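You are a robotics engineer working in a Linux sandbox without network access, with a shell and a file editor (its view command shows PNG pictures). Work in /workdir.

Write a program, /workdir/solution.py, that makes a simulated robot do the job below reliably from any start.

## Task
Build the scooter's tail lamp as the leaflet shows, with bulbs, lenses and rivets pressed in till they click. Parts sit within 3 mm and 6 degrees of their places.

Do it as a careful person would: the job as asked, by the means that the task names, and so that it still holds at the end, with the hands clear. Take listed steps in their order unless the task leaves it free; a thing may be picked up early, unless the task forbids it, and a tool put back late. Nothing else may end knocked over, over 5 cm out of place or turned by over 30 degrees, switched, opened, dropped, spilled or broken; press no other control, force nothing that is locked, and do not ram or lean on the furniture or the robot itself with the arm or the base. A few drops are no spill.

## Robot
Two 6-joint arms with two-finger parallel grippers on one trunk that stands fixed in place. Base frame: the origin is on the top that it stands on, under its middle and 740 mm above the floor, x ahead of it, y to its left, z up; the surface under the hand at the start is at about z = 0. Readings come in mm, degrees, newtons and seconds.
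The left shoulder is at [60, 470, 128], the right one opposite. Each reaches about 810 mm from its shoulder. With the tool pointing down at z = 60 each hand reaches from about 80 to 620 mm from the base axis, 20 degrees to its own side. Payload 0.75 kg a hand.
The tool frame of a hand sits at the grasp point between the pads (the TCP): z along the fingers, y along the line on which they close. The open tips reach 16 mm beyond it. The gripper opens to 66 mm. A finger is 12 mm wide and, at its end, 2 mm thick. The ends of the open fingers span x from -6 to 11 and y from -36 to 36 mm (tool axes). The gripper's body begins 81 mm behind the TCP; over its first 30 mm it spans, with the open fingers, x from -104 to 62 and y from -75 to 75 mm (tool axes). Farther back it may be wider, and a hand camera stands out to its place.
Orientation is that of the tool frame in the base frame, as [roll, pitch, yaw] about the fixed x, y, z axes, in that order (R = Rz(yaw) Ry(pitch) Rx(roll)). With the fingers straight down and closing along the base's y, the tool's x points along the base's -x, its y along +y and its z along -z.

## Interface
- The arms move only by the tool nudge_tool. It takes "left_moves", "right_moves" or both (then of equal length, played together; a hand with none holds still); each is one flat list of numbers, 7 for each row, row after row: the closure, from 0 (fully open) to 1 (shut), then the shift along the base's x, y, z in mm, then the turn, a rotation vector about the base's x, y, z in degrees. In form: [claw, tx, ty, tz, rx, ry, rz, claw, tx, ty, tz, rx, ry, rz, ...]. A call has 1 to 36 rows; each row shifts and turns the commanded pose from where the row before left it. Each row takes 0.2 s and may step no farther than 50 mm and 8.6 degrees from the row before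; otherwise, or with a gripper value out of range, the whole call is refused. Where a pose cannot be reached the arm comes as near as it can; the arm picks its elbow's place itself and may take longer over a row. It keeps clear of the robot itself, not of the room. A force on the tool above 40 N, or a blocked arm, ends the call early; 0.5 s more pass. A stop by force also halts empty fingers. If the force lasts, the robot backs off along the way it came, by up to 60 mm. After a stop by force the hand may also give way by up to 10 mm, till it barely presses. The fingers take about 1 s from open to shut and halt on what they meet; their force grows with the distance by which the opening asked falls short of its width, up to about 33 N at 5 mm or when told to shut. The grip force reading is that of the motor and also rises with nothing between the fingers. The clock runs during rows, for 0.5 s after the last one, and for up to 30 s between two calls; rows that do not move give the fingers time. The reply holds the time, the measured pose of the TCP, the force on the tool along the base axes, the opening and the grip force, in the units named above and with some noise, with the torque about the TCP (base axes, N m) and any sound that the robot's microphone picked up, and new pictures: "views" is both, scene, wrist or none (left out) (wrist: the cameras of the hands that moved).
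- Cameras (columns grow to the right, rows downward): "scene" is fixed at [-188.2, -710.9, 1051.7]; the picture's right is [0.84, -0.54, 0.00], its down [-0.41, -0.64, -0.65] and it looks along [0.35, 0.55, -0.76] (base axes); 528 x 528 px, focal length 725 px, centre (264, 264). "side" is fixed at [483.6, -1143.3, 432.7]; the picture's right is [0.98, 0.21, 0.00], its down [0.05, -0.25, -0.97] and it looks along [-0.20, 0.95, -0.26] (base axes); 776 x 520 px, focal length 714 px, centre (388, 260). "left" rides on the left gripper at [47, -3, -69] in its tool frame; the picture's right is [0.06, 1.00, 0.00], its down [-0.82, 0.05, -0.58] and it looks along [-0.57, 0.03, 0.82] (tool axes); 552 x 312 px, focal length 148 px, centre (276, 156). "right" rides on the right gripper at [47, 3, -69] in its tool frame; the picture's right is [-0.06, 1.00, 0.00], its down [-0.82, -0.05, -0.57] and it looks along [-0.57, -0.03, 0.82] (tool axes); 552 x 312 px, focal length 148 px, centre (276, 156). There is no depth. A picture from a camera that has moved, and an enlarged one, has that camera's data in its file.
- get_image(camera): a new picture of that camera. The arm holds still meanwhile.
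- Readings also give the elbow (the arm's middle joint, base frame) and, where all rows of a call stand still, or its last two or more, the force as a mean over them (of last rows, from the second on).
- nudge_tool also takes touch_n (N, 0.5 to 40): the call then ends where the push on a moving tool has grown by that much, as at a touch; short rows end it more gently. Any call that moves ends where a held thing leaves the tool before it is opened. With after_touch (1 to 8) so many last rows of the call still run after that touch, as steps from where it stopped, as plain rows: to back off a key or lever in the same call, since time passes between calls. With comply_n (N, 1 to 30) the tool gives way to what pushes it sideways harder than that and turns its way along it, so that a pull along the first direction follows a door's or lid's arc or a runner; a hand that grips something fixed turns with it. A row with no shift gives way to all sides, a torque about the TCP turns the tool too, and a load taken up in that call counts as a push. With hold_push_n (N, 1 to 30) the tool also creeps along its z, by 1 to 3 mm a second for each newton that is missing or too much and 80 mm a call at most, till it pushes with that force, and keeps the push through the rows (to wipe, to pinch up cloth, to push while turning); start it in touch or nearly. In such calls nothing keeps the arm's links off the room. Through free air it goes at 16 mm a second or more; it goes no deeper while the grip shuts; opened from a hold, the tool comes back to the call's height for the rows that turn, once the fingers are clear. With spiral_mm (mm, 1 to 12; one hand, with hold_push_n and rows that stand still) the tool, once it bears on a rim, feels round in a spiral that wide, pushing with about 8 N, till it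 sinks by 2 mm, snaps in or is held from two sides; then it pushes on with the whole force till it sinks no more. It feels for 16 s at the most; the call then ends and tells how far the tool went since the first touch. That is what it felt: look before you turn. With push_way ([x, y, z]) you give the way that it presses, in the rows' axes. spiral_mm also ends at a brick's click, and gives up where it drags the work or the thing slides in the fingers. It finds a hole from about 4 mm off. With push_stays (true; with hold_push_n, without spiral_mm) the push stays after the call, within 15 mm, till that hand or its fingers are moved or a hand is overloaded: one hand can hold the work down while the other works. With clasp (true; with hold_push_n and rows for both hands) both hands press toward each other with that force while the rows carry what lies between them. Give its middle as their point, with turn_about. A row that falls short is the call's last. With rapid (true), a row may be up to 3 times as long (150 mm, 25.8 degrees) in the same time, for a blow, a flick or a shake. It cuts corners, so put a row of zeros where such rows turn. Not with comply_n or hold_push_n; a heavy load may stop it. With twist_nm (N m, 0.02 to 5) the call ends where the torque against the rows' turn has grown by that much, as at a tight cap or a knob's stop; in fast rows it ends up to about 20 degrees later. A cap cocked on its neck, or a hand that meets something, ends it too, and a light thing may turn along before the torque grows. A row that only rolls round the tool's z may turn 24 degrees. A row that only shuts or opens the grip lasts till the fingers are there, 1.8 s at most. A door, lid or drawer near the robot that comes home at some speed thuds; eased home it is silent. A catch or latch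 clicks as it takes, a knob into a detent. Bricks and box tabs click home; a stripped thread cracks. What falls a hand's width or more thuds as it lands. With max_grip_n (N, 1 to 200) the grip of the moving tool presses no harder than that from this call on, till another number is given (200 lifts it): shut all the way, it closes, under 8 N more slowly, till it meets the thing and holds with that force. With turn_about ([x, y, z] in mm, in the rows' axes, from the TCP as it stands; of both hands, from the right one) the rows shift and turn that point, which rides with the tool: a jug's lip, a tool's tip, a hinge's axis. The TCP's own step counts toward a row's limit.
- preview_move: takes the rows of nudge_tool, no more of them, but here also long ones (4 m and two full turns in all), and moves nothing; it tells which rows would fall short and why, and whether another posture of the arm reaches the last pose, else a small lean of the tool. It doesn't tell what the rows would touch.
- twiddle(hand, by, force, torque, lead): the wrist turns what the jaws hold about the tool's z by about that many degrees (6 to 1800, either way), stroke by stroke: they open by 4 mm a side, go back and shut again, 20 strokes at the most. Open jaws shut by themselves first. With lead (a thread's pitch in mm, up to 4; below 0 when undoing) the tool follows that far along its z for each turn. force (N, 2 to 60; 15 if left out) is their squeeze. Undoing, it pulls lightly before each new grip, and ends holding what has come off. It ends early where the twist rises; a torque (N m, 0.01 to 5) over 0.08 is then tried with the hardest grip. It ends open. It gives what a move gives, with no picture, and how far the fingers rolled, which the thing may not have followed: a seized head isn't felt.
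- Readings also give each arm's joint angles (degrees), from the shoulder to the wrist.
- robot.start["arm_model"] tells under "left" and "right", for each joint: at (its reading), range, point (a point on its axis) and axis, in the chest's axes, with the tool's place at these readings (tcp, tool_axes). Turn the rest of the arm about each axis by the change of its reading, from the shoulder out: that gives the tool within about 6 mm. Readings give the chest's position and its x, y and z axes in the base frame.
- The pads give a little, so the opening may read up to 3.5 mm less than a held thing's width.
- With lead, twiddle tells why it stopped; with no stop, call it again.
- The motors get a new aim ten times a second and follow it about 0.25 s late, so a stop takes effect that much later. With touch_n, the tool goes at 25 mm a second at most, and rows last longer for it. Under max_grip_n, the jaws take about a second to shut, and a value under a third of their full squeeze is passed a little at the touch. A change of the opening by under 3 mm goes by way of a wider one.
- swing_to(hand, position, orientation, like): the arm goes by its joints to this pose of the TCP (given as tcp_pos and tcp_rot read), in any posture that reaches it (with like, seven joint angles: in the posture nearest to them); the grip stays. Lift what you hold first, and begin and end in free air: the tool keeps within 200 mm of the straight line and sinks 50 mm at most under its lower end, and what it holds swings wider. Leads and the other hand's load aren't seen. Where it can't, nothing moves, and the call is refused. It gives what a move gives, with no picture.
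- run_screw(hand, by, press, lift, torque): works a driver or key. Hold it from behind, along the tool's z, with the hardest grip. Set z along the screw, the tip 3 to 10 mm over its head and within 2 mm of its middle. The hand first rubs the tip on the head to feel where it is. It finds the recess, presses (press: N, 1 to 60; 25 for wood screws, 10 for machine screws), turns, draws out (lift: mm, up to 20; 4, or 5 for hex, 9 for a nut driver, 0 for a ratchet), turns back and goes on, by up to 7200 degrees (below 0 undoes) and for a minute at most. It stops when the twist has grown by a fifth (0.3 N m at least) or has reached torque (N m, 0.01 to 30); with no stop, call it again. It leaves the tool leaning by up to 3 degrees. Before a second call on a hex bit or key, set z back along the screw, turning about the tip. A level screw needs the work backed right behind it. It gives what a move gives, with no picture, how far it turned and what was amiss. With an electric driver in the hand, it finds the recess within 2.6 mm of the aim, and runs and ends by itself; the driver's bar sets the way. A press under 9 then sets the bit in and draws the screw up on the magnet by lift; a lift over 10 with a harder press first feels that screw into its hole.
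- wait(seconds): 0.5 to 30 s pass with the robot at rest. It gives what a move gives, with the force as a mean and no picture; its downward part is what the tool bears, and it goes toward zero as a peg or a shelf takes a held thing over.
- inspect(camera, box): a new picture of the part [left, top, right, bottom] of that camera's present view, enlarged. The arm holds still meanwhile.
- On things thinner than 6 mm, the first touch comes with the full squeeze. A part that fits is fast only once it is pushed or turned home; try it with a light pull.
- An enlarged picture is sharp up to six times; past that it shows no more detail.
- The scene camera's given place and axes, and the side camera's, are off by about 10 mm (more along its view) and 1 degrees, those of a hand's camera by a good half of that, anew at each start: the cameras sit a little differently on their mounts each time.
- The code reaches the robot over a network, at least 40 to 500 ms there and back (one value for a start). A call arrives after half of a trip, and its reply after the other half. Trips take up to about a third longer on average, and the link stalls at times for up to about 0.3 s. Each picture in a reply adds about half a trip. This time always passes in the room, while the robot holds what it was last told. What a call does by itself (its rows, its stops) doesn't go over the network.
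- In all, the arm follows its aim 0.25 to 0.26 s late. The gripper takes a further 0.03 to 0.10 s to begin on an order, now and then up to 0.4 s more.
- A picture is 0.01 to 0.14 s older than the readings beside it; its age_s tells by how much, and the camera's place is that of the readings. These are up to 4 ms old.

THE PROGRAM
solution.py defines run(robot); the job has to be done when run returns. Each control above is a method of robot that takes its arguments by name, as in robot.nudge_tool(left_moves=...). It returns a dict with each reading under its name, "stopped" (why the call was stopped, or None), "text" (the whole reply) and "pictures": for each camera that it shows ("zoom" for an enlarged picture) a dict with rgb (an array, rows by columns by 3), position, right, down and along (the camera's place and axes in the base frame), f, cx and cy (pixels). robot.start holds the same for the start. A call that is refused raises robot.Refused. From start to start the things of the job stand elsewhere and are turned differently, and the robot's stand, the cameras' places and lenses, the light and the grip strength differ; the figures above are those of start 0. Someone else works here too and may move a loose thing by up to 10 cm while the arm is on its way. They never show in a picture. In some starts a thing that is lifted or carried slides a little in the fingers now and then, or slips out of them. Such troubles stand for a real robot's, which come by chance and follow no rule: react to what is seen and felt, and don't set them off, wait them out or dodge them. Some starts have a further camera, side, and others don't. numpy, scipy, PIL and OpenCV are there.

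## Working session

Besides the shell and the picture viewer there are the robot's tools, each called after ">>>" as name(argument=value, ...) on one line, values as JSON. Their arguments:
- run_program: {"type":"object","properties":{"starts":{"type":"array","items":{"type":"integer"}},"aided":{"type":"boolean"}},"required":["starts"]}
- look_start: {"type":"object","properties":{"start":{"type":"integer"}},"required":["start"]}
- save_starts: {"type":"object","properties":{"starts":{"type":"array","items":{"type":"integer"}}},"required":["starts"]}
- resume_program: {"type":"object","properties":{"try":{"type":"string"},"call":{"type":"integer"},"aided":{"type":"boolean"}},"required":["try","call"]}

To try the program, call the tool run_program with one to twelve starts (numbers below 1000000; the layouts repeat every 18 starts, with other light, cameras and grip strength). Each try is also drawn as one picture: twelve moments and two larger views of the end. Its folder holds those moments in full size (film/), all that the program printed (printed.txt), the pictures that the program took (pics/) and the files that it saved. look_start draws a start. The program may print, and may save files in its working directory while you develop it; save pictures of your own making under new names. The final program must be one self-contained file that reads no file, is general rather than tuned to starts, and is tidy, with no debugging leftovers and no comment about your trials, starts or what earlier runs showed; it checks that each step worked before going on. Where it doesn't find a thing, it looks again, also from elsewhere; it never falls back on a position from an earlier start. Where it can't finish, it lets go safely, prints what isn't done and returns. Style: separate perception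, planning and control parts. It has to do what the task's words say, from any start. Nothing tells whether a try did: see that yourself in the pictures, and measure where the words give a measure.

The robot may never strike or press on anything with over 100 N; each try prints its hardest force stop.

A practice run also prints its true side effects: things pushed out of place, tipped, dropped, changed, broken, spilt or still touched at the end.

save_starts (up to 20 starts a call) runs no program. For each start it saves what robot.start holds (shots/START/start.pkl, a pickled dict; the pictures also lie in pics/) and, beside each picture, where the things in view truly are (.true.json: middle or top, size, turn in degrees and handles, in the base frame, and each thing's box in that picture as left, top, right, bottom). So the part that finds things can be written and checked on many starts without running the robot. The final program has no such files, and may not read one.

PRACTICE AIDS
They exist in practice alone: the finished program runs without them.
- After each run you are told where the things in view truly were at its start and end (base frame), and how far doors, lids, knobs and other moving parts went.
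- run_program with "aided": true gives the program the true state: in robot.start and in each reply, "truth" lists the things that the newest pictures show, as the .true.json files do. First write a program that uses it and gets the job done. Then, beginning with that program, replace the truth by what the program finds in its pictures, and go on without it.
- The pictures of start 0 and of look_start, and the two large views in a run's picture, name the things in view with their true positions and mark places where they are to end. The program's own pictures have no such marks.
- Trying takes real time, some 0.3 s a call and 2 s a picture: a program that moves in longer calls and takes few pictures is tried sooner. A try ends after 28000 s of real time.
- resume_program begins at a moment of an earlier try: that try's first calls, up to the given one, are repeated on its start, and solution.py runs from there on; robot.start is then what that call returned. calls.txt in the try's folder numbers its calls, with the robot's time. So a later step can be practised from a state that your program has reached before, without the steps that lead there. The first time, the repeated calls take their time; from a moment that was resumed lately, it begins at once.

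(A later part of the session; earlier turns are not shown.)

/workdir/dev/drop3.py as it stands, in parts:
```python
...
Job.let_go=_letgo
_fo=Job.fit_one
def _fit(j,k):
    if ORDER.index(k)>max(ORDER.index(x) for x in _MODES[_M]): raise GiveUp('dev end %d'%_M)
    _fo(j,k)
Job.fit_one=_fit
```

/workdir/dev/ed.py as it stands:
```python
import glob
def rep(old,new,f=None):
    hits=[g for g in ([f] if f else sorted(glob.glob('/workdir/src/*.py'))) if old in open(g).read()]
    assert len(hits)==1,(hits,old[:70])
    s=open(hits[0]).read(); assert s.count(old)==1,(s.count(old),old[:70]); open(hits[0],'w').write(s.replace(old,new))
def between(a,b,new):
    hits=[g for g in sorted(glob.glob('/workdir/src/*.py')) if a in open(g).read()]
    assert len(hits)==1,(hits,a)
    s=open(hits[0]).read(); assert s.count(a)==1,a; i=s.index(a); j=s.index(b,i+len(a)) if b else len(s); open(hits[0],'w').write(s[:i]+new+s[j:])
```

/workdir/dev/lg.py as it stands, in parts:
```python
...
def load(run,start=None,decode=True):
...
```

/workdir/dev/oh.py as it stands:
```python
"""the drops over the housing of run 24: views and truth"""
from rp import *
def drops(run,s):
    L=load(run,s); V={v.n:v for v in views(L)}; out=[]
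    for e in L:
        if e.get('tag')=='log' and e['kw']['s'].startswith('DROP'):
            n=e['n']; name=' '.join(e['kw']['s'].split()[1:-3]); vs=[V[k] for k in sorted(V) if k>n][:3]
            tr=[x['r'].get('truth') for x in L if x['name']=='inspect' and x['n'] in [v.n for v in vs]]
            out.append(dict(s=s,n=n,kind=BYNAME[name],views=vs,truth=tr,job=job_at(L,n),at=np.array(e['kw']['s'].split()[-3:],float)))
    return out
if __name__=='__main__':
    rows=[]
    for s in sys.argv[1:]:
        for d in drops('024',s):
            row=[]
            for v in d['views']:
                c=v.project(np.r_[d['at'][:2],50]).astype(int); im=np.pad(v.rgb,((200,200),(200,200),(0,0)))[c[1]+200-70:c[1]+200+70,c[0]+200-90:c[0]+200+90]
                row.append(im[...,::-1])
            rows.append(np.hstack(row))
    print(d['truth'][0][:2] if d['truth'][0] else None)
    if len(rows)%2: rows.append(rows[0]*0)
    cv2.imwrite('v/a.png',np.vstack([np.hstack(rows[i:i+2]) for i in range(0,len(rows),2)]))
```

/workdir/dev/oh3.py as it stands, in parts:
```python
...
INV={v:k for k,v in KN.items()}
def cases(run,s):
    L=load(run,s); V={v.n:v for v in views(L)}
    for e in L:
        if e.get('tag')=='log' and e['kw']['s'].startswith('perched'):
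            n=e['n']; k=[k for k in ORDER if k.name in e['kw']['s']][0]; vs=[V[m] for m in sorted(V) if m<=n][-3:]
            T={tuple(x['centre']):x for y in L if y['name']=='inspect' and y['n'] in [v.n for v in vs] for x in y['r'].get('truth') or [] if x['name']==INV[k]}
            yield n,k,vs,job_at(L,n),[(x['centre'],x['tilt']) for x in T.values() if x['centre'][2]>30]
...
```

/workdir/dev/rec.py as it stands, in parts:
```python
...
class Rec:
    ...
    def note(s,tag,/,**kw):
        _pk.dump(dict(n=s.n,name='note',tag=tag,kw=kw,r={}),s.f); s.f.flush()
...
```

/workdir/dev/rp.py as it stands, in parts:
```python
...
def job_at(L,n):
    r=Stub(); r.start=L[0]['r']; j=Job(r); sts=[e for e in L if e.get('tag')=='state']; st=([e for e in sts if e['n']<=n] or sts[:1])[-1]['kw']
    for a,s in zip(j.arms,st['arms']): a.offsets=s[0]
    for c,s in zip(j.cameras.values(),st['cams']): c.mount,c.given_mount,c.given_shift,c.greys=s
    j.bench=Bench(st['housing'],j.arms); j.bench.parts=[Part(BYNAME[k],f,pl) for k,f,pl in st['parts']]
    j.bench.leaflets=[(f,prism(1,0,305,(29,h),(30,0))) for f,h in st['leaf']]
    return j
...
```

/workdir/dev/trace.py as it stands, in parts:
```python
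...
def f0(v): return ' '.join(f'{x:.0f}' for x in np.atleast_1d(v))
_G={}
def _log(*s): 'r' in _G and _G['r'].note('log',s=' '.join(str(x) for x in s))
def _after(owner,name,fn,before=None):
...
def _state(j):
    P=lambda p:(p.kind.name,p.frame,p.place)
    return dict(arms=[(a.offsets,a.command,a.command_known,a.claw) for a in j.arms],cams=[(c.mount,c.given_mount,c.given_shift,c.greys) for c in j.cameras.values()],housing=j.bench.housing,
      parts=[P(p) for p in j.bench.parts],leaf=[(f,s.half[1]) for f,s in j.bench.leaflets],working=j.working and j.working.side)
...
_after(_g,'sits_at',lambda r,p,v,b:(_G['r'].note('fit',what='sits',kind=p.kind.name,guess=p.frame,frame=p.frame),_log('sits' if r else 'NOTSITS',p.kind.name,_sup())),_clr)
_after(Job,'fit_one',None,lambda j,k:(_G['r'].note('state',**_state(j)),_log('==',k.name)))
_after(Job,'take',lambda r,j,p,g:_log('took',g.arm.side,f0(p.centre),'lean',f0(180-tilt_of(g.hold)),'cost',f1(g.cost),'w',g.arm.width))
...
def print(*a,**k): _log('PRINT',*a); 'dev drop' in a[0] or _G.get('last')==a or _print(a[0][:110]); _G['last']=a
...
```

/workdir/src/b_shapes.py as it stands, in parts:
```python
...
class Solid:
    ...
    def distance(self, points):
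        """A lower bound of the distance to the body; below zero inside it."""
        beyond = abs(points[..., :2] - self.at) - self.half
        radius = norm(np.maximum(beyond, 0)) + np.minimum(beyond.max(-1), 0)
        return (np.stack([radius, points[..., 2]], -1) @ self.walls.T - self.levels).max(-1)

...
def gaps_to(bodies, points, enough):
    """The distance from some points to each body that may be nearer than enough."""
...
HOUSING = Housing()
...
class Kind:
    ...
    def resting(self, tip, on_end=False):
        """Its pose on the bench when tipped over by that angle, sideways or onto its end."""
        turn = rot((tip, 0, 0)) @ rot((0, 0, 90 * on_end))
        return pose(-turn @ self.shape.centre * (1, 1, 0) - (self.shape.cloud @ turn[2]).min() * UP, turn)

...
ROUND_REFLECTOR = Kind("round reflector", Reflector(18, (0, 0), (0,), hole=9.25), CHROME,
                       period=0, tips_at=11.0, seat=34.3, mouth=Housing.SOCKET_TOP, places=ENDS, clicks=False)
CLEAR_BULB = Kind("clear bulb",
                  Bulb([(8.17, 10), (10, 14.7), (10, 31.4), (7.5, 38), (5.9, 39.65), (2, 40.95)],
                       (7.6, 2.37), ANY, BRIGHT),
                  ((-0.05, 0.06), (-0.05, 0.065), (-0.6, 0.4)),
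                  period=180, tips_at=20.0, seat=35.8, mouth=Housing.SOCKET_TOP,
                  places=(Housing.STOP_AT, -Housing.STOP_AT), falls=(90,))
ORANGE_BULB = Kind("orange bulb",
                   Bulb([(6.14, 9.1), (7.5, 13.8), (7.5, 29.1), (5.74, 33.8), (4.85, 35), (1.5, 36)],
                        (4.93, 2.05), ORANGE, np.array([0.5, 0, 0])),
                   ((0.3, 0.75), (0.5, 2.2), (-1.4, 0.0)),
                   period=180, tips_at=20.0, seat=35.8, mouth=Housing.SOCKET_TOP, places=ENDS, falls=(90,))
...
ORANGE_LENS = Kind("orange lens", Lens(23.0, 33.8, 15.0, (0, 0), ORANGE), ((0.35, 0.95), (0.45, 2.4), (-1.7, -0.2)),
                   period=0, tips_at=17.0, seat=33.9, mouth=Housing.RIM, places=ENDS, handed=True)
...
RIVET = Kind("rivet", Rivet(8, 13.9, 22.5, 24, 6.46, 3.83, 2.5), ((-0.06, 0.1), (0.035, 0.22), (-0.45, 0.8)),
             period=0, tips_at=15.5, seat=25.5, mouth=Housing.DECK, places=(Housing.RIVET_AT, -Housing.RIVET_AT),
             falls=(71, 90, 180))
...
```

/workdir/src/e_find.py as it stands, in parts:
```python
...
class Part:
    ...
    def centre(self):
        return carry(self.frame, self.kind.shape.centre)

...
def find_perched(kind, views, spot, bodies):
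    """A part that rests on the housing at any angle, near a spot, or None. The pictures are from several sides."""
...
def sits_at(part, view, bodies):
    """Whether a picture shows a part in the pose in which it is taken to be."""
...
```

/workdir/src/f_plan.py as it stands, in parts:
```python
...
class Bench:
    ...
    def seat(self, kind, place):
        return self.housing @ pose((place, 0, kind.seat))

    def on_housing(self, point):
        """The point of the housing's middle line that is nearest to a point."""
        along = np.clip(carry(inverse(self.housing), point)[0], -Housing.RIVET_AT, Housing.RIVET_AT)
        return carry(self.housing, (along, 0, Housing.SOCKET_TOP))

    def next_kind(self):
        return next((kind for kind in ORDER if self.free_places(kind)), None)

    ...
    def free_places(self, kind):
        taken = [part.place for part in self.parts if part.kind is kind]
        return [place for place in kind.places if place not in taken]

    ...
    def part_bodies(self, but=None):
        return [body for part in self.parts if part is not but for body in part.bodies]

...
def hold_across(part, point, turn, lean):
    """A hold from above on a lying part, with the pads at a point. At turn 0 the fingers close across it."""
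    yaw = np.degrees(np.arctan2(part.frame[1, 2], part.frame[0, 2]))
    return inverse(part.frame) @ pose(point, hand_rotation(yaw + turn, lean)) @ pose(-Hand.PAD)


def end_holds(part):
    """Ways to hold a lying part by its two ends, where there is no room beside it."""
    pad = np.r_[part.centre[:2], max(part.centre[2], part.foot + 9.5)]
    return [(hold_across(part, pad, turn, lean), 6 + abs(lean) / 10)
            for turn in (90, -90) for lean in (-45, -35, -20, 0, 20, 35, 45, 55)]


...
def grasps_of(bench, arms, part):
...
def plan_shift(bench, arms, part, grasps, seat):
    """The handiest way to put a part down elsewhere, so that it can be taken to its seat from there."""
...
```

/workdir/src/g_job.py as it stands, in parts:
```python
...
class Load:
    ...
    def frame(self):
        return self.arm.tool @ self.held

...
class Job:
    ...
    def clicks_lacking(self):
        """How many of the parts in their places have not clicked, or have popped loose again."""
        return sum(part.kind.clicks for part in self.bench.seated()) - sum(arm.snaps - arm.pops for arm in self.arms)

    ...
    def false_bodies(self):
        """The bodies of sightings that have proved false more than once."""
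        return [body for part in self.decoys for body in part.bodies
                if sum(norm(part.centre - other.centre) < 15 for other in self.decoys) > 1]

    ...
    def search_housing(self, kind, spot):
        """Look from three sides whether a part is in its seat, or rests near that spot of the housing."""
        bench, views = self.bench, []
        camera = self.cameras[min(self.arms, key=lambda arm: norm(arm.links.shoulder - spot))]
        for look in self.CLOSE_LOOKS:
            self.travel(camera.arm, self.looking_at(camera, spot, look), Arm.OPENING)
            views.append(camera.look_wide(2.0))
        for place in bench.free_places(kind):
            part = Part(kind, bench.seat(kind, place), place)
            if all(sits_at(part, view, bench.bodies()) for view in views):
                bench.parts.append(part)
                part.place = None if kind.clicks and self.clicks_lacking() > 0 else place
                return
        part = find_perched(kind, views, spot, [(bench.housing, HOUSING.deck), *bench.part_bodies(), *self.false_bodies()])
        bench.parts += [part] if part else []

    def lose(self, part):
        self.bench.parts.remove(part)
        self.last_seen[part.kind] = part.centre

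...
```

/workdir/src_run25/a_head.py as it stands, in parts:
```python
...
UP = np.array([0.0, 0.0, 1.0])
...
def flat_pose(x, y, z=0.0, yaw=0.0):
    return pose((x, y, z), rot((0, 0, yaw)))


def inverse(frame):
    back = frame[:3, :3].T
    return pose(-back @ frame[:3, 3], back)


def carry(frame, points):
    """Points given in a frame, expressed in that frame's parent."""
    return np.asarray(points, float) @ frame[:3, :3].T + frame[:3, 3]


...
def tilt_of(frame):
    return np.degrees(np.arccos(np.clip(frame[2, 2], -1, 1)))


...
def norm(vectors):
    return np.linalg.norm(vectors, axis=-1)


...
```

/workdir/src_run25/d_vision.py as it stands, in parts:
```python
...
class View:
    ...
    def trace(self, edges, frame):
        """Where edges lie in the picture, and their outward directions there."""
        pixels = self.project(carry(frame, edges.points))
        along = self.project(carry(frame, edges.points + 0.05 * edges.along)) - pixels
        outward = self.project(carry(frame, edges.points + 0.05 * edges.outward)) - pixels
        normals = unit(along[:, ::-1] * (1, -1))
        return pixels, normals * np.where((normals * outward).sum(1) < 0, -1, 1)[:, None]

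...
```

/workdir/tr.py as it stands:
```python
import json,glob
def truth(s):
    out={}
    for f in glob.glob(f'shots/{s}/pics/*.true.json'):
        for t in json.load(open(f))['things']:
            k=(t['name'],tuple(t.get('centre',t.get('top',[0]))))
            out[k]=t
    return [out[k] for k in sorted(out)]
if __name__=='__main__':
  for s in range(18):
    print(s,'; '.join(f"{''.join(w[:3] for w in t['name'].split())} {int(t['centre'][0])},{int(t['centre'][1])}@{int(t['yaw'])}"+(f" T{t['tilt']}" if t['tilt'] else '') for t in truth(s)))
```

```bash
cd /workdir && cat > /tmp/e.py <<'EOF'
from ed import *
between('''        for place in bench.free_places(kind):
            part = Part(kind, bench.seat''','    def lose(self, part):','''        votes, place = max((sum(sits_at(Part(kind, bench.seat(kind, place)), view, bench.bodies()) for view in views), place)
                           for place in bench.free_places(kind))
        clicked = kind.clicks and self.clicks_lacking() < 0
        if votes >= (1 if clicked else len(views)):
            part = Part(kind, bench.seat(kind, place), place if clicked == kind.clicks else None)
        else:
            bodies = [(bench.housing, HOUSING.deck)] + bench.part_bodies() + self.false_bodies()
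            part = find_perched(kind, views, spot, bodies)
        bench.parts += [part] if part else []

'''.replace('''        votes, place = max((sum(sits_at(Part(kind, bench.seat(kind, place)), view, bench.bodies()) for view in views), place)
                           for place in bench.free_places(kind))
''','''        place = min(bench.free_places(kind), key=lambda other: norm(bench.seat(kind, other)[:3, 3] - spot))
        votes = sum(sits_at(Part(kind, bench.seat(kind, place)), view, bench.bodies()) for view in views)
'''))
rep('''"""Look from three sides whether a part is in its seat, or rests near that spot of the housing."""''','''"""Look from three sides whether a part is in the seat at that spot of the housing, or rests near it."""''')
EOF
./py /tmp/e.py; python3 - <<'EOF'
import re
for f in ('dev/trace.py','dev/drop3.py'):
    s=open('/workdir/'+f).read()
    s=s.replace("_after(Job,'fit_one',None,lambda j,k:(_G['r'].note('state',**_state(j)),_log('==',k.name)))","_after(Job,'fit_next',None,lambda j:(_G['r'].note('state',**_state(j)),_log('==',(j.bench.next_kind() or RIVET).name)))\n_after(Job,'search_housing',lambda r,j,k,s:_log('onhousing',k.name,[(f0(p.centre),f0(tilt_of(p.frame)),p.place) for p in j.bench.parts if p.kind is k and p.perched]),lambda j,k,s:_G['r'].note('state',**_state(j)))")
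    s=s.replace('''_fo=Job.fit_one
def _fit(j,k):
    if''','''_fo=Job.fit_next
def _fit(j):
    k=j.bench.next_kind()
    if k and not j.clicks_lacking() and''').replace("    _fo(j,k)\nJob.fit_one=_fit","    _fo(j)\nJob.fit_next=_fit")
    open('/workdir/'+f,'w').write(s)
EOF
grep -n "fit_one" -r dev/*.py src | cut -c1-100; ./build final; cat > /tmp/a.py <<'EOF'
from oh3 import *
from oh import drops
def go(tag,k,vs,b,T):
    free=[np.array(c) for c,t in T if not any(q.kind is k and norm(q.centre-c)<8 for q in b.parts)]
    spot=b.on_housing(free[0] if free else b.seat(k,b.free_places(k)[0])[:3,3]); t=time.time()
    p=find_perched(k,vs,spot,[(b.housing,HOUSING.deck)]+b.part_bodies())
    print(tag,k.name,[([int(v) for v in c],t) for c,t in T if any((c==f).all() for f in free)],'->',p and ([int(v) for v in p.centre],round(tilt_of(p.frame))),f'{time.time()-t:.0f}s',p and len(grasps_of(b,J.arms,p)))
for s in '55 56 61 83 89'.split():
    done=[]
    for n,k,vs,J,T in cases('026',s):
        if (k,T) not in done: go((s,n),k,vs,J.bench,T)
        done.append((k,T))
for s in '54 61 83 55 60 56 67'.split():
    seen=[]
    for d in drops('024',s):
        k=d['kind']; J=d['job']; b=J.bench; b.parts=[p for p in b.parts if p.kind is not k]
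        if k in seen and k is not ROUND_REFLECTOR: continue
        seen.append(k); T=[(x['centre'],x['tilt']) for x in d['truth'][0] if x['name']==INV[k] and x['centre'][2]>35]; go((s,d['n']),k,d['views'],b,T)
EOF
./py /tmp/a.py
```

```text
dev/drop2.py:22:_fo=Job.fit_one
dev/drop2.py:26:Job.fit_one=_fit
dev/e1.py:108:            self.attempt(self.fit_one, kind)
dev/e1.py:165:between('''    def fit_all(self''','''    def choose_grasp''','''    def fit_one(self,
('55', 159) clear bulb [([260, -30, 55], 90)] -> ([270, -71, 51], 74) 4s 0
('55', 257) clear bulb [([258, -78, 51], 92)] -> None 3s None
('55', 297) clear bulb [] -> None 4s None
('56', 161) clear bulb [([279, 11, 47], 105)] -> ([277, 12, 47], 103) 4s 12
('61', 157) clear bulb [([256, -48, 54], 117)] -> None 3s None
('61', 190) clear bulb [([256, -47, 54], 102)] -> ([259, -49, 53], 94) 3s 16
('83', 93) long reflector [([263, -40, 44], 0)] -> ([263, -42, 45], 1) 5s 63
('83', 193) round reflector [([263, 36, 44], 0)] -> ([263, 33, 45], 1) 3s 263
('83', 384) rivet [([263, 77, 38], 0)] -> ([262, 75, 39], 1) 1s 40
('83', 415) rivet [([266, 77, 44], 34)] -> ([267, 75, 43], 21) 4s 60
('89', 167) clear bulb [([267, -43, 53], 80)] -> ([264, -41, 53], 83) 3s 16
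('89', 224) clear bulb [([258, -58, 66], 0)] -> ([255, -57, 65], 1) 3s 247
('89', 339) orange bulb [] -> None 0s None
('54', 131) clear bulb [([266, -62, 55], 90)] -> ([265, -63, 54], 91) 3s 7
('54', 166) orange bulb [([265, 36, 54], 57)] -> ([266, 34, 52], 55) 4s 4
('61', 132) clear bulb [([256, -43, 54], 92)] -> ([259, -44, 53], 89) 4s 11
('61', 168) orange bulb [([263, 36, 56], 0)] -> ([266, 34, 55], 1) 1s 264
('83', 138) clear bulb [([267, -52, 66], 0)] -> ([266, -54, 65], 0) 3s 242
('83', 174) orange bulb [([265, -124, 56], 51)] -> ([264, -126, 57], 48) 1s 19
('55', 202) orange lens [([263, 36, 60], 0)] -> ([268, 35, 57], 1) 2s 256
('55', 237) red lens [([252, -37, 67], 23)] -> ([256, -37, 67], 24) 4s 37
('60', 206) orange lens [([242, 29, 68], 46)] -> ([236, 29, 66], 46) 3s 36
('60', 243) red lens [([263, -44, 63], 5)] -> ([257, -43, 61], 6) 5s 58
('56', 82) long reflector [([263, -40, 44], 0)] -> ([262, -38, 46], 0) 7s 64
('56', 100) round reflector [] -> None 5s None
('56', 120) round reflector [([262, -116, 44], 0)] -> ([261, -114, 46], 1) 3s 183
('67', 83) long reflector [] -> None 6s None
('67', 101) round reflector [] -> None 4s None
('67', 119) round reflector [] -> None 3s None
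```

```bash
cd /workdir && cat > /tmp/a.py <<'EOF'
from rp import *
L=load('026','55',False); j=job_at(L,311); b=j.bench
print([(p.kind.name,p.centre.round()) for p in b.parts if norm(p.centre[:2]-(458,-48))<90])
for yaw in (-169,-169+180,-169+90):
    k=CLEAR_BULB; p=Part(k,flat_pose(458,-48,0,yaw)@k.resting(90)); b.parts.append(p); print(p.frame[:3,2], gaps_to(b.bodies(p),p.cloud,10))
    t=time.time(); g=grasps_of(b,j.arms,p); print(len(g),[(round(x.cost),round(x.width)) for x in sorted(g,key=lambda x:x.cost)[:5]])
    r=plan_shift(b,j.arms,p,g,b.seat(k,20)); print(r and r.cost,time.time()-t); b.parts.pop()
EOF
./py /tmp/a.py
```

```text
[('surround', array([497.,   5.,   8.]))]
[-0.19  0.98  0.  ] [10.   -1.07]
0 []
None 1.2094244956970215
[ 0.19 -0.98  0.  ] [10.   -1.66]
0 []
None 1.2159357070922852
[-0.98 -0.19  0.  ] [10.   -6.49]
11 [(8, 20), (9, 20), (10, 20), (11, 20), (11, 20)]
11.079839581335925 2.175302267074585
```

```bash
cd /workdir && cat > dev/cramp.py <<'EOF'
"""how often a part that has rolled against something has no grasp"""
from rp import *
rng=np.random.default_rng(1); res={}
for s in ('106','108','109','110'):
    L=load('025',s,False); j=job_at(L,0); b=j.bench
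    for k,tip in ((CLEAR_BULB,90),(ORANGE_BULB,90),(RIVET,71),(ROUND_REFLECTOR,90),(ORANGE_LENS,90)):
        n=0
        while n<6:
            p=Part(k,flat_pose(rng.uniform(150,480),rng.uniform(-220,200),0,rng.uniform(0,360))@k.resting(tip))
            bs=b.bodies(); gs=np.array([s_.distance(carry(inverse(f),p.cloud)).min() for f,s_ in bs])
            if not 0<gs.min()<1.5 or gaps_to(bs,p.centre[None],20).min(initial=20)<k.width/2-1: continue
            n+=1; b.parts.append(p); g=grasps_of(b,j.arms,p); b.parts.pop()
            who=[q.kind.name for q in b.parts if any(x[1] is bs[gs.argmin()][1] for x in q.bodies)] or ['fixed']
            res.setdefault(k.name,[]).append(round(min(x.cost for x in g)) if g else who[0][:4])
for k,v in res.items(): print(k,v)
EOF
./py dev/cramp.py; cat > /tmp/e.py <<'EOF'
from ed import *
rep('''    pad = np.r_[part.centre[:2], max(part.centre[2], part.foot + 9.5)]
    return [(hold_across(part, pad, turn, lean), 6 + abs(lean) / 10)
            for turn in (90, -90) for lean in (-45, -35, -20, 0, 20, 35, 45, 55)]''','''    pad, across = np.r_[part.centre[:2], max(part.centre[2], part.foot + 9.5)], np.cross(part.frame[:3, 2], UP)
    return [(hold_across(part, pad + aside * across, turn, lean), 6 + abs(lean) / 10 + 4 * abs(aside))
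            for turn in (90, -90) for lean in (-45, -35, -20, 0, 20, 35, 45, 55) for aside in (0, 3, -3)]''')
EOF
./py /tmp/e.py; ./build final; ./py dev/cramp.py
```

```text
Still running in the background as job /tmp/bash_jobs.1000/0c9e61e70ae1 (pid 6579).
```

```bash
cd /workdir && cat /tmp/bash_jobs.1000/0c9e61e70ae1/stdout /tmp/bash_jobs.1000/0c9e61e70ae1/stderr; kill -- -$(cat /tmp/bash_jobs.1000/0c9e61e70ae1/pid); grep -c aside src/f_plan.py; cat > /tmp/a.py <<'EOF'
from rp import *
L=load('025','106',False); j=job_at(L,0); print(len(j.bench.parts))
k=RIVET; p=Part(k,flat_pose(300,0,0,0)@k.resting(71)); print(p.centre)
t=time.time(); bs=j.bench.bodies(); gs=np.array([s_.distance(carry(inverse(f),p.cloud)).min() for f,s_ in bs]); print(time.time()-t)
EOF
timeout 60 ./py /tmp/a.py
```

```text
0
13
[300.     0.     6.95]
0.0025873184204101562
```

```bash
cd /workdir && sed -i 's/None\],20).min(initial=20)/None],30).min(initial=30)/' dev/cramp.py && timeout 280 ./py dev/cramp.py; cat > /tmp/e.py <<'EOF'
from ed import *
rep('''    pad = np.r_[part.centre[:2], max(part.centre[2], part.foot + 9.5)]
    return [(hold_across(part, pad, turn, lean), 6 + abs(lean) / 10)
            for turn in (90, -90) for lean in (-45, -35, -20, 0, 20, 35, 45, 55)]''','''    pad, across = np.r_[part.centre[:2], max(part.centre[2], part.foot + 9.5)], np.cross(part.frame[:3, 2], UP)
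    return [(hold_across(part, pad + aside * across, turn, lean), 6 + abs(lean) / 10 + 4 * abs(aside))
            for turn in (90, -90) for lean in (-45, -35, -20, 0, 20, 35, 45, 55) for aside in (0, 3, -3)]''')
EOF
./py /tmp/e.py; ./build final; timeout 280 ./py dev/cramp.py
```

```text
clear bulb [12, 13, 15, 23, 9, 12, 21, 41, 29, 6, 8, 'surr', 7, 8, 'fixe', 16, 30, 8, 10, 'fixe', 9, 'surr', 11, 21]
orange bulb [7, 10, 14, 9, 14, 10, 19, 14, 'surr', 17, 7, 10, 46, 10, 'fixe', 19, 7, 15, 11, 80, 16, 7, 8, 13]
rivet ['clea', 22, 26, 'oran', 12, 8, 16, 12, 41, 34, 10, 12, 5, 'surr', 13, 'fixe', 6, 'fixe', 'fixe', 31, 'surr', 46, 29, 7]
round reflector [9, 7, 15, 8, 13, 8, 28, 10, 9, 18, 13, 8, 8, 8, 9, 8, 8, 13, 12, 12, 11, 5, 10, 9]
orange lens [5, 8, 8, 5, 7, 5, 10, 8, 8, 4, 8, 5, 8, 4, 4, 8, 8, 10, 4, 8, 4, 5, 5, 5]
clear bulb [12, 13, 15, 23, 9, 12, 21, 41, 29, 6, 8, 'surr', 7, 8, 'fixe', 16, 30, 8, 10, 'fixe', 9, 'surr', 11, 21]
orange bulb [7, 10, 14, 9, 14, 10, 19, 14, 36, 17, 7, 10, 46, 10, 'fixe', 19, 7, 15, 11, 80, 16, 7, 8, 13]
rivet [33, 22, 26, 48, 12, 8, 16, 12, 41, 34, 10, 12, 5, 35, 13, 'fixe', 6, 'fixe', 'fixe', 55, 45, 32, 28, 7]
round reflector [9, 7, 15, 8, 13, 8, 28, 10, 9, 18, 13, 8, 8, 8, 9, 8, 8, 13, 12, 12, 11, 5, 10, 9]
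orange lens [5, 8, 8, 5, 7, 5, 10, 8, 8, 4, 8, 5, 8, 4, 4, 8, 8, 10, 4, 8, 4, 5, 5, 5]
```

```bash
cd /workdir && rm -rf /tmp/mode*; ./build dev/drop3.py; python3 -m pyflakes solution.py 2>&1 | head; df -h . | tail -1; du -sh runs
```

```text
python3.13: No module named pyflakes
/dev/vda        252G  6.9G   75G   9% /
4.8G	runs
```

>>> run_program(starts=[54,55,56,60,61,67,83,89], aided=true)

```text
start 54: the program ran to its end; ended at 742 s after 311 calls; force stops 0; side effects: none; picture: runs/027_start54/film.png
truly, at the start (base frame, mm): long reflector middle [185.0, -54.0, 10.0], turned 137.0 degrees; round reflector middle [95.0, 58.0, 10.0], turned 16.0 degrees; round reflector middle [388.0, 143.0, 10.0], turned -45.0 degrees; black lamp surround middle [462.0, -98.0, 7.0], turned -86.0 degrees; clear stop bulb middle [129.0, -155.0, 21.0], turned -7.0 degrees; clear stop bulb middle [332.0, -98.0, 21.0], turned 94.0 degrees; orange indicator bulb middle [236.0, 104.0, 19.0], turned -123.0 degrees; orange indicator bulb middle [146.0, -280.0, 19.0], turned -5.0 degrees; red lens middle [266.0, 278.0, 24.0], turned -140.0 degrees; orange lens middle [324.0, 57.0, 24.0], turned 53.0 degrees; orange lens middle [434.0, 224.0, 24.0], turned -140.0 degrees; push rivet middle [389.0, -111.0, 12.0], turned -4.0 degrees; push rivet middle [450.0, -298.0, 12.0], turned -175.0 degrees; bulb board middle [304.0, -255.0, 10.0], turned -90.0 degrees; large lapped valve middle [274.0, -405.0, 40.0], turned -90.0 degrees; small lapped valve middle [274.0, -465.0, 40.0], turned -90.0 degrees
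truly, at the end (base frame, mm): long reflector middle [262.0, -40.0, 44.0], turned 90.0 degrees; round reflector middle [263.0, -115.0, 44.0], turned 46.0 degrees; round reflector middle [263.0, 36.0, 44.0], turned -60.0 degrees; black lamp surround middle [462.0, -98.0, 7.0], turned -86.0 degrees; clear stop bulb middle [263.0, -60.0, 57.0], turned -90.0 degrees; clear stop bulb middle [263.0, -20.0, 57.0], turned -89.0 degrees; orange indicator bulb middle [263.0, 36.0, 55.0], turned -90.0 degrees; orange indicator bulb middle [263.0, -116.0, 55.0], turned 89.0 degrees; red lens middle [266.0, 278.0, 24.0], turned -140.0 degrees; orange lens middle [310.0, 131.0, 24.0], turned 55.0 degrees; orange lens middle [434.0, 224.0, 24.0], turned -140.0 degrees; push rivet middle [389.0, -111.0, 12.0], turned -4.0 degrees; push rivet middle [450.0, -298.0, 12.0], turned -175.0 degrees; large lapped valve middle [274.0, -405.0, 40.0], turned -90.0 degrees; small lapped valve middle [274.0, -465.0, 40.0], turned -90.0 degrees; piston box middle [275.0, 460.0, 25.0], turned -86.0 degrees
truly, parts that move: brown carton right top flap turns from 90 (shut) to 0 (open) degrees: -0 at the start, -0 to -0 on the way, -0 at the end
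DROP clear bulb
DROP clear bulb
DROP orange bulb
DROP orange bulb
Cannot finish: dev end 7
Not done: orange lens not fitted; orange lens not fitted; red lens not fitted; surround not fitted; rivet not 
snaps 4 pops 0

start 55: the program ran to its end; ended at 804 s after 316 calls; force stops 0; side effects: none; picture: runs/027_start55/film.png
truly, at the start (base frame, mm): long reflector middle [397.0, -145.0, 10.0], turned -105.0 degrees; round reflector middle [131.0, -33.0, 10.0], turned 60.0 degrees; round reflector middle [385.0, 161.0, 10.0], turned -62.0 degrees; black lamp surround middle [493.0, 6.0, 7.0], turned 90.0 degrees; clear stop bulb middle [181.0, 38.0, 21.0], turned -15.0 degrees; clear stop bulb middle [120.0, -148.0, 21.0], turned -143.0 degrees; orange indicator bulb middle [156.0, -300.0, 19.0], turned 131.0 degrees; orange indicator bulb middle [205.0, -128.0, 19.0], turned -138.0 degrees; red lens middle [343.0, 26.0, 24.0], turned -68.0 degrees; orange lens middle [270.0, 240.0, 24.0], turned -57.0 degrees; orange lens middle [136.0, 160.0, 24.0], turned -66.0 degrees; push rivet middle [305.0, -80.0, 12.0], turned 46.0 degrees; push rivet middle [456.0, -287.0, 12.0], turned -27.0 degrees; bulb board middle [304.0, -255.0, 10.0], turned -90.0 degrees; large lapped valve middle [274.0, -405.0, 40.0], turned -90.0 degrees; red rubber seal middle [380.0, -433.0, 14.0], turned -90.0 degrees
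truly, at the end (base frame, mm): long reflector middle [263.0, -40.0, 44.0], turned -90.0 degrees; round reflector middle [264.0, -116.0, 44.0], turned -31.0 degrees; round reflector middle [263.0, 37.0, 44.0], turned -75.0 degrees; black lamp surround middle [493.0, 6.0, 7.0], turned 90.0 degrees; clear stop bulb middle [263.0, -60.0, 57.0], turned 90.0 degrees; clear stop bulb middle [263.0, -20.0, 57.0], turned -90.0 degrees; orange indicator bulb middle [263.0, -116.0, 55.0], turned 90.0 degrees; orange indicator bulb middle [263.0, 36.0, 55.0], turned 90.0 degrees; red lens middle [343.0, 26.0, 24.0], turned -68.0 degrees; orange lens middle [270.0, 240.0, 24.0], turned -57.0 degrees; orange lens middle [136.0, 160.0, 24.0], turned -66.0 degrees; push rivet middle [305.0, -80.0, 12.0], turned 46.0 degrees; push rivet middle [456.0, -287.0, 12.0], turned -27.0 degrees; large lapped valve middle [274.0, -405.0, 40.0], turned -90.0 degrees; small lapped valve middle [274.0, -465.0, 40.0], turned -90.0 degrees; piston box middle [275.0, 460.0, 25.0], turned -86.0 degrees
truly, parts that move: brown carton right top flap turns from 90 (shut) to 0 (open) degrees: -0 at the start, -0 to -0 on the way, -0 at the end
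DROP clear bulb
Setback: the clear bulb is not where it was
DROP clear bulb
DROP orange bulb
DROP orange bulb
Cannot finish: dev end 6
Not done: orange lens not fitted; orange lens not fitted; red lens not fitted; surround not fitted; rivet not 
snaps 4 pops 0

start 56: the program ran to its end; ended at 620 s after 268 calls; force stops 0; side effects: none; picture: runs/027_start56/film.png
truly, at the start (base frame, mm): long reflector middle [369.0, -38.0, 10.0], turned 77.0 degrees; round reflector middle [117.0, 26.0, 10.0], turned -58.0 degrees; round reflector middle [86.0, 176.0, 10.0], turned -90.0 degrees; black lamp surround middle [464.0, -64.0, 7.0], turned 91.0 degrees; clear stop bulb middle [445.0, -242.0, 21.0], turned -115.0 degrees; clear stop bulb middle [107.0, -159.0, 21.0], turned 79.0 degrees; orange indicator bulb middle [178.0, -44.0, 19.0], turned -73.0 degrees; orange indicator bulb middle [391.0, -125.0, 19.0], turned 56.0 degrees; red lens middle [432.0, 303.0, 24.0], turned -155.0 degrees; orange lens middle [388.0, 199.0, 24.0], turned -33.0 degrees; orange lens middle [303.0, 182.0, 24.0], turned -160.0 degrees; push rivet middle [309.0, 8.0, 12.0], turned 52.0 degrees; push rivet middle [182.0, -79.0, 12.0], turned 65.0 degrees; bulb board middle [304.0, -255.0, 10.0], turned -90.0 degrees; large lapped valve middle [274.0, -405.0, 40.0], turned -90.0 degrees; hollow dowel middle [225.0, -405.0, 18.0], turned -90.0 degrees
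truly, at the end (base frame, mm): long reflector middle [262.0, -40.0, 44.0], turned 90.0 degrees; round reflector middle [263.0, -116.0, 44.0], turned -14.0 degrees; round reflector middle [264.0, 36.0, 44.0], turned -62.0 degrees; black lamp surround middle [464.0, -64.0, 7.0], turned 91.0 degrees; clear stop bulb middle [263.0, -20.0, 57.0], turned -90.0 degrees; clear stop bulb middle [263.0, -60.0, 57.0], turned -89.0 degrees; orange indicator bulb middle [263.0, -116.0, 55.0], turned -90.0 degrees; orange indicator bulb middle [263.0, 36.0, 55.0], turned 90.0 degrees; red lens middle [432.0, 303.0, 24.0], turned -155.0 degrees; orange lens middle [388.0, 199.0, 24.0], turned -33.0 degrees; orange lens middle [303.0, 182.0, 24.0], turned -160.0 degrees; push rivet middle [309.0, 8.0, 12.0], turned 52.0 degrees; push rivet middle [182.0, -79.0, 12.0], turned 65.0 degrees; large lapped valve middle [274.0, -405.0, 40.0], turned -90.0 degrees; small lapped valve middle [274.0, -465.0, 40.0], turned -90.0 degrees; piston box middle [275.0, 460.0, 25.0], turned -86.0 degrees
truly, parts that move: brown carton right top flap turns from 90 (shut) to 0 (open) degrees: -0 at the start, -0 to -0 on the way, -0 at the end
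DROP clear bulb
DROP clear bulb
DROP orange bulb
DROP orange bulb
Cannot finish: dev end 0
Not done: orange lens not fitted; orange lens not fitted; red lens not fitted; surround not fitted; rivet not 
snaps 4 pops 0

start 60: the program ran to its end; ended at 923 s after 374 calls; force stops 0; side effects: none; picture: runs/027_start60/film.png
truly, at the start (base frame, mm): long reflector middle [484.0, -259.0, 10.0], turned 104.0 degrees; round reflector middle [361.0, 186.0, 10.0], turned 61.0 degrees; round reflector middle [211.0, 53.0, 10.0], turned -28.0 degrees; black lamp surround middle [474.0, -64.0, 7.0], turned -95.0 degrees; clear stop bulb middle [195.0, -332.0, 21.0], turned -107.0 degrees; clear stop bulb middle [146.0, -110.0, 21.0], turned 173.0 degrees; orange indicator bulb middle [201.0, -89.0, 19.0], turned 52.0 degrees; orange indicator bulb middle [305.0, -163.0, 19.0], turned -94.0 degrees; red lens middle [346.0, -82.0, 24.0], turned 84.0 degrees; orange lens middle [174.0, 165.0, 24.0], turned -123.0 degrees; orange lens middle [507.0, 219.0, 24.0], turned 52.0 degrees; push rivet middle [346.0, -168.0, 12.0], turned 127.0 degrees; push rivet middle [202.0, -255.0, 12.0], turned -86.0 degrees; large lapped valve middle [274.0, -405.0, 40.0], turned -90.0 degrees; small lapped valve middle [274.0, -465.0, 40.0], turned -90.0 degrees; bulb board middle [303.0, -255.0, 10.0], turned -90.0 degrees
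truly, at the end (base frame, mm): long reflector middle [263.0, -40.0, 44.0], turned 90.0 degrees; round reflector middle [263.0, 36.0, 44.0], turned 69.0 degrees; round reflector middle [263.0, -116.0, 44.0], turned -146.0 degrees; black lamp surround middle [263.0, -40.0, 41.0], turned -90.0 degrees; clear stop bulb middle [263.0, -20.0, 57.0], turned -90.0 degrees; clear stop bulb middle [263.0, -60.0, 57.0], turned 90.0 degrees; orange indicator bulb middle [263.0, 36.0, 55.0], turned 90.0 degrees; orange indicator bulb middle [263.0, -116.0, 55.0], turned -89.0 degrees; red lens middle [263.0, -40.0, 58.0], turned 90.0 degrees; orange lens middle [263.0, 36.0, 58.0], turned -138.0 degrees; orange lens middle [263.0, -116.0, 58.0], turned 7.0 degrees; push rivet middle [392.0, -158.0, 12.0], turned 86.0 degrees; push rivet middle [202.0, -255.0, 12.0], turned -86.0 degrees; large lapped valve middle [274.0, -405.0, 40.0], turned -90.0 degrees; small lapped valve middle [274.0, -465.0, 40.0], turned -90.0 degrees; piston box middle [275.0, 460.0, 25.0], turned -86.0 degrees
truly, parts that move: brown carton right top flap turns from 90 (shut) to 0 (open) degrees: -0 at the start, -0 to -0 on the way, -0 at the end
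DROP long reflector
DROP round reflector
DROP round reflector
Setback: the orange bulb lies badly in the hand
DROP surround
Cannot finish: dev end 5
Not done: rivet not fitted; rivet not fitted
snaps 7 pops 0

start 61: the program ran to its end; ended at 775 s after 368 calls; force stops 0; side effects: none; picture: runs/027_start61/film.png
truly, at the start (base frame, mm): long reflector middle [334.0, 123.0, 10.0], turned -119.0 degrees; round reflector middle [154.0, 197.0, 10.0], turned -132.0 degrees; round reflector middle [230.0, 241.0, 10.0], turned -143.0 degrees; black lamp surround middle [456.0, 65.0, 7.0], turned -89.0 degrees; clear stop bulb middle [162.0, -147.0, 21.0], turned 49.0 degrees; clear stop bulb middle [373.0, -175.0, 21.0], turned 89.0 degrees; orange indicator bulb middle [112.0, -169.0, 19.0], turned -130.0 degrees; orange indicator bulb middle [413.0, -324.0, 19.0], turned 106.0 degrees; red lens middle [347.0, -18.0, 24.0], turned -174.0 degrees; orange lens middle [154.0, 36.0, 24.0], turned 30.0 degrees; orange lens middle [385.0, 336.0, 24.0], turned 158.0 degrees; push rivet middle [224.0, -145.0, 12.0], turned 1.0 degrees; push rivet middle [426.0, -185.0, 12.0], turned -142.0 degrees; bulb board middle [304.0, -255.0, 10.0], turned -90.0 degrees; large lapped valve middle [274.0, -405.0, 40.0], turned -90.0 degrees; red rubber seal middle [380.0, -433.0, 14.0], turned -90.0 degrees
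truly, at the end (base frame, mm): long reflector middle [263.0, -40.0, 44.0], turned -90.0 degrees; round reflector middle [263.0, 36.0, 44.0], turned -115.0 degrees; round reflector middle [263.0, -116.0, 44.0], turned -134.0 degrees; black lamp surround middle [263.0, -40.0, 41.0], turned -90.0 degrees; clear stop bulb middle [263.0, -60.0, 57.0], turned 90.0 degrees; clear stop bulb middle [263.0, -20.0, 57.0], turned 90.0 degrees; orange indicator bulb middle [263.0, -116.0, 55.0], turned -90.0 degrees; orange indicator bulb middle [263.0, 36.0, 55.0], turned 90.0 degrees; red lens middle [263.0, -40.0, 58.0], turned -90.0 degrees; orange lens middle [263.0, 36.0, 58.0], turned 44.0 degrees; orange lens middle [263.0, -116.0, 58.0], turned 38.0 degrees; push rivet middle [263.0, -157.0, 37.0], turned 76.0 degrees; push rivet middle [263.0, 77.0, 37.0], turned -170.0 degrees; large lapped valve middle [274.0, -405.0, 40.0], turned -90.0 degrees; small lapped valve middle [274.0, -465.0, 40.0], turned -90.0 degrees; piston box middle [275.0, 460.0, 25.0], turned -86.0 degrees
truly, parts that move: brown carton right top flap turns from 90 (shut) to 0 (open) degrees: -0 at the start, -0 to -0 on the way, -0 at the end
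DROP long reflector
DROP round reflector
DROP round reflector
DROP rivet
DROP rivet
The tail lamp is built.
snaps 9 pops 0

start 67: the program ran to its end; ended at 726 s after 324 calls; force stops 0; side effects: none; picture: runs/027_start67/film.png
truly, at the start (base frame, mm): long reflector middle [358.0, -67.0, 10.0], turned -34.0 degrees; round reflector middle [195.0, 54.0, 10.0], turned -68.0 degrees; round reflector middle [284.0, 264.0, 10.0], turned 93.0 degrees; black lamp surround middle [470.0, -22.0, 7.0], turned -95.0 degrees; clear stop bulb middle [153.0, -96.0, 21.0], turned -38.0 degrees; clear stop bulb middle [417.0, -321.0, 21.0], turned 17.0 degrees; orange indicator bulb middle [458.0, -323.0, 19.0], turned -13.0 degrees; orange indicator bulb middle [425.0, -208.0, 19.0], turned -30.0 degrees; red lens middle [366.0, 113.0, 24.0], turned 101.0 degrees; orange lens middle [131.0, 155.0, 24.0], turned 175.0 degrees; orange lens middle [195.0, 237.0, 24.0], turned -84.0 degrees; push rivet middle [223.0, -160.0, 12.0], turned -39.0 degrees; push rivet middle [270.0, 140.0, 12.0], turned -9.0 degrees; bulb board middle [304.0, -255.0, 10.0], turned -90.0 degrees; large lapped valve middle [274.0, -405.0, 40.0], turned -90.0 degrees; red rubber seal middle [380.0, -433.0, 14.0], turned -90.0 degrees
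truly, at the end (base frame, mm): long reflector middle [263.0, -40.0, 44.0], turned 90.0 degrees; round reflector middle [263.0, -115.0, 44.0], turned -143.0 degrees; round reflector middle [263.0, 36.0, 44.0], turned 78.0 degrees; black lamp surround middle [470.0, -22.0, 7.0], turned -95.0 degrees; clear stop bulb middle [263.0, -60.0, 57.0], turned -90.0 degrees; clear stop bulb middle [268.0, -33.0, 55.0], turned 115.0 degrees; orange indicator bulb middle [458.0, -323.0, 19.0], turned -13.0 degrees; orange indicator bulb middle [425.0, -208.0, 19.0], turned -30.0 degrees; red lens middle [366.0, 113.0, 24.0], turned 101.0 degrees; orange lens middle [131.0, 155.0, 24.0], turned 175.0 degrees; orange lens middle [195.0, 237.0, 24.0], turned -84.0 degrees; push rivet middle [223.0, -160.0, 12.0], turned -39.0 degrees; push rivet middle [270.0, 140.0, 12.0], turned -9.0 degrees; large lapped valve middle [274.0, -405.0, 40.0], turned -90.0 degrees; small lapped valve middle [274.0, -465.0, 40.0], turned -90.0 degrees; valve block middle [249.0, -435.0, 16.0], turned -90.0 degrees
truly, parts that move: brown carton right wall turns from 90 (shut) to 0 (open) degrees: 2 at the start, 2 to 2 on the way, 2 at the end; brown carton back wall turns from 90 (shut) to 0 (open) degrees: 178 at the start, 178 to 178 on the way, 178 at the end; brown carton back top flap turns from 90 (shut) to 0 (open) degrees: 0 at the start, 0 to 0 on the way, 0 at the end; brown carton right top flap turns from 90 (shut) to 0 (open) degrees: -0 at the start, -0 to -0 on the way, -0 at the end
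DROP clear bulb
PUSH clear bulb -20
DROP clear bulb
Cannot finish: no clear bulb is to be seen
Not done: clear bulb not fitted; orange bulb not fitted; orange bulb not fitted; orange lens not fitted; orang
snaps 2 pops 1

start 83: the program ran to its end; ended at 1157 s after 533 calls; force stops 0; side effects: none; picture: runs/027_start83/film.png
truly, at the start (base frame, mm): long reflector middle [173.0, 50.0, 10.0], turned 0.0 degrees; round reflector middle [310.0, 105.0, 10.0], turned 13.0 degrees; round reflector middle [256.0, 238.0, 10.0], turned 115.0 degrees; black lamp surround middle [475.0, -10.0, 7.0], turned -94.0 degrees; clear stop bulb middle [140.0, -65.0, 21.0], turned -19.0 degrees; clear stop bulb middle [380.0, -190.0, 21.0], turned 34.0 degrees; orange indicator bulb middle [401.0, -34.0, 19.0], turned 36.0 degrees; orange indicator bulb middle [490.0, -198.0, 19.0], turned 139.0 degrees; red lens middle [522.0, -269.0, 24.0], turned 169.0 degrees; orange lens middle [388.0, -105.0, 24.0], turned 73.0 degrees; orange lens middle [327.0, 312.0, 24.0], turned 18.0 degrees; push rivet middle [363.0, 14.0, 12.0], turned -49.0 degrees; push rivet middle [181.0, -161.0, 12.0], turned -45.0 degrees; bulb board middle [303.0, -255.0, 10.0], turned -90.0 degrees; large lapped valve middle [274.0, -405.0, 40.0], turned -90.0 degrees; tail lamp leaflet middle [639.0, 2.0, 133.0], turned -87.0 degrees
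truly, at the end (base frame, mm): long reflector middle [262.0, -40.0, 44.0], turned -90.0 degrees; round reflector middle [263.0, -116.0, 44.0], turned 18.0 degrees; round reflector middle [263.0, 36.0, 44.0], turned 100.0 degrees; black lamp surround middle [254.0, -40.0, 74.0], turned -90.0 degrees; clear stop bulb middle [263.0, -60.0, 57.0], turned -89.0 degrees; clear stop bulb middle [263.0, -20.0, 57.0], turned 90.0 degrees; orange indicator bulb middle [263.0, 36.0, 55.0], turned 91.0 degrees; orange indicator bulb middle [263.0, -116.0, 55.0], turned 90.0 degrees; red lens middle [263.0, -40.0, 58.0], turned -90.0 degrees; orange lens middle [263.0, 36.0, 58.0], turned -51.0 degrees; orange lens middle [263.0, -116.0, 58.0], turned -56.0 degrees; push rivet middle [363.0, 14.0, 12.0], turned -49.0 degrees; push rivet middle [181.0, -161.0, 12.0], turned -45.0 degrees; large lapped valve middle [274.0, -405.0, 40.0], turned -90.0 degrees; small lapped valve middle [274.0, -465.0, 40.0], turned -90.0 degrees; piston box middle [275.0, 460.0, 25.0], turned -86.0 degrees
truly, parts that move: brown carton right top flap turns from 90 (shut) to 0 (open) degrees: -0 at the start, -0 to -0 on the way, -0 at the end
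DROP orange lens
DROP orange lens
DROP red lens
Setback: a bulb may have come loose under the red lens
PUSH clear bulb 20
PUSH orange lens 76
PUSH clear bulb -20
Setback: the surround is not where it was
DROP surround
Cannot finish: no surround is to be seen
Not done: surround not fitted; rivet not fitted; rivet not fitted
snaps 9 pops 2

start 89: the program ran to its end; ended at 1001 s after 426 calls; force stops 0; side effects: none; picture: runs/027_start89/film.png
truly, at the start (base frame, mm): long reflector middle [305.0, 158.0, 10.0], turned -170.0 degrees; round reflector middle [328.0, -51.0, 10.0], turned 54.0 degrees; round reflector middle [147.0, 161.0, 10.0], turned 62.0 degrees; black lamp surround middle [463.0, 1.0, 7.0], turned -95.0 degrees; clear stop bulb middle [179.0, -81.0, 21.0], turned -40.0 degrees; clear stop bulb middle [205.0, -169.0, 21.0], turned -114.0 degrees; orange indicator bulb middle [336.0, -170.0, 19.0], turned 7.0 degrees; orange indicator bulb middle [462.0, -252.0, 19.0], turned -130.0 degrees; red lens middle [352.0, 53.0, 24.0], turned -150.0 degrees; orange lens middle [478.0, 221.0, 24.0], turned -45.0 degrees; orange lens middle [284.0, 251.0, 24.0], turned 82.0 degrees; push rivet middle [390.0, -31.0, 12.0], turned 101.0 degrees; push rivet middle [217.0, -234.0, 12.0], turned -18.0 degrees; bulb board middle [304.0, -255.0, 10.0], turned -90.0 degrees; large lapped valve middle [274.0, -405.0, 40.0], turned -90.0 degrees; tail lamp leaflet middle [630.0, -49.0, 133.0], turned -86.0 degrees
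truly, at the end (base frame, mm): long reflector middle [263.0, -39.0, 44.0], turned 90.0 degrees; round reflector middle [263.0, -116.0, 44.0], turned 114.0 degrees; round reflector middle [263.0, 36.0, 44.0], turned 79.0 degrees; black lamp surround middle [263.0, -40.0, 41.0], turned -90.0 degrees; clear stop bulb middle [263.0, -20.0, 57.0], turned -90.0 degrees; clear stop bulb middle [263.0, -60.0, 57.0], turned -90.0 degrees; orange indicator bulb middle [263.0, 36.0, 55.0], turned 90.0 degrees; orange indicator bulb middle [263.0, -116.0, 55.0], turned -90.0 degrees; red lens middle [263.0, -40.0, 58.0], turned -90.0 degrees; orange lens middle [263.0, 36.0, 58.0], turned -74.0 degrees; orange lens middle [263.0, -116.0, 58.0], turned 29.0 degrees; push rivet middle [263.0, 77.0, 37.0], turned -76.0 degrees; push rivet middle [263.0, -157.0, 37.0], turned 38.0 degrees; large lapped valve middle [274.0, -405.0, 40.0], turned -90.0 degrees; small lapped valve middle [274.0, -465.0, 40.0], turned -90.0 degrees; piston box middle [275.0, 460.0, 25.0], turned -86.0 degrees
truly, parts that move: brown carton right top flap turns from 90 (shut) to 0 (open) degrees: -0 at the start, -0 to -0 on the way, -0 at the end
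DROP orange lens
DROP orange lens
DROP red lens
DROP surround
DROP rivet
DROP rivet
The tail lamp is built.
snaps 9 pops 0
```

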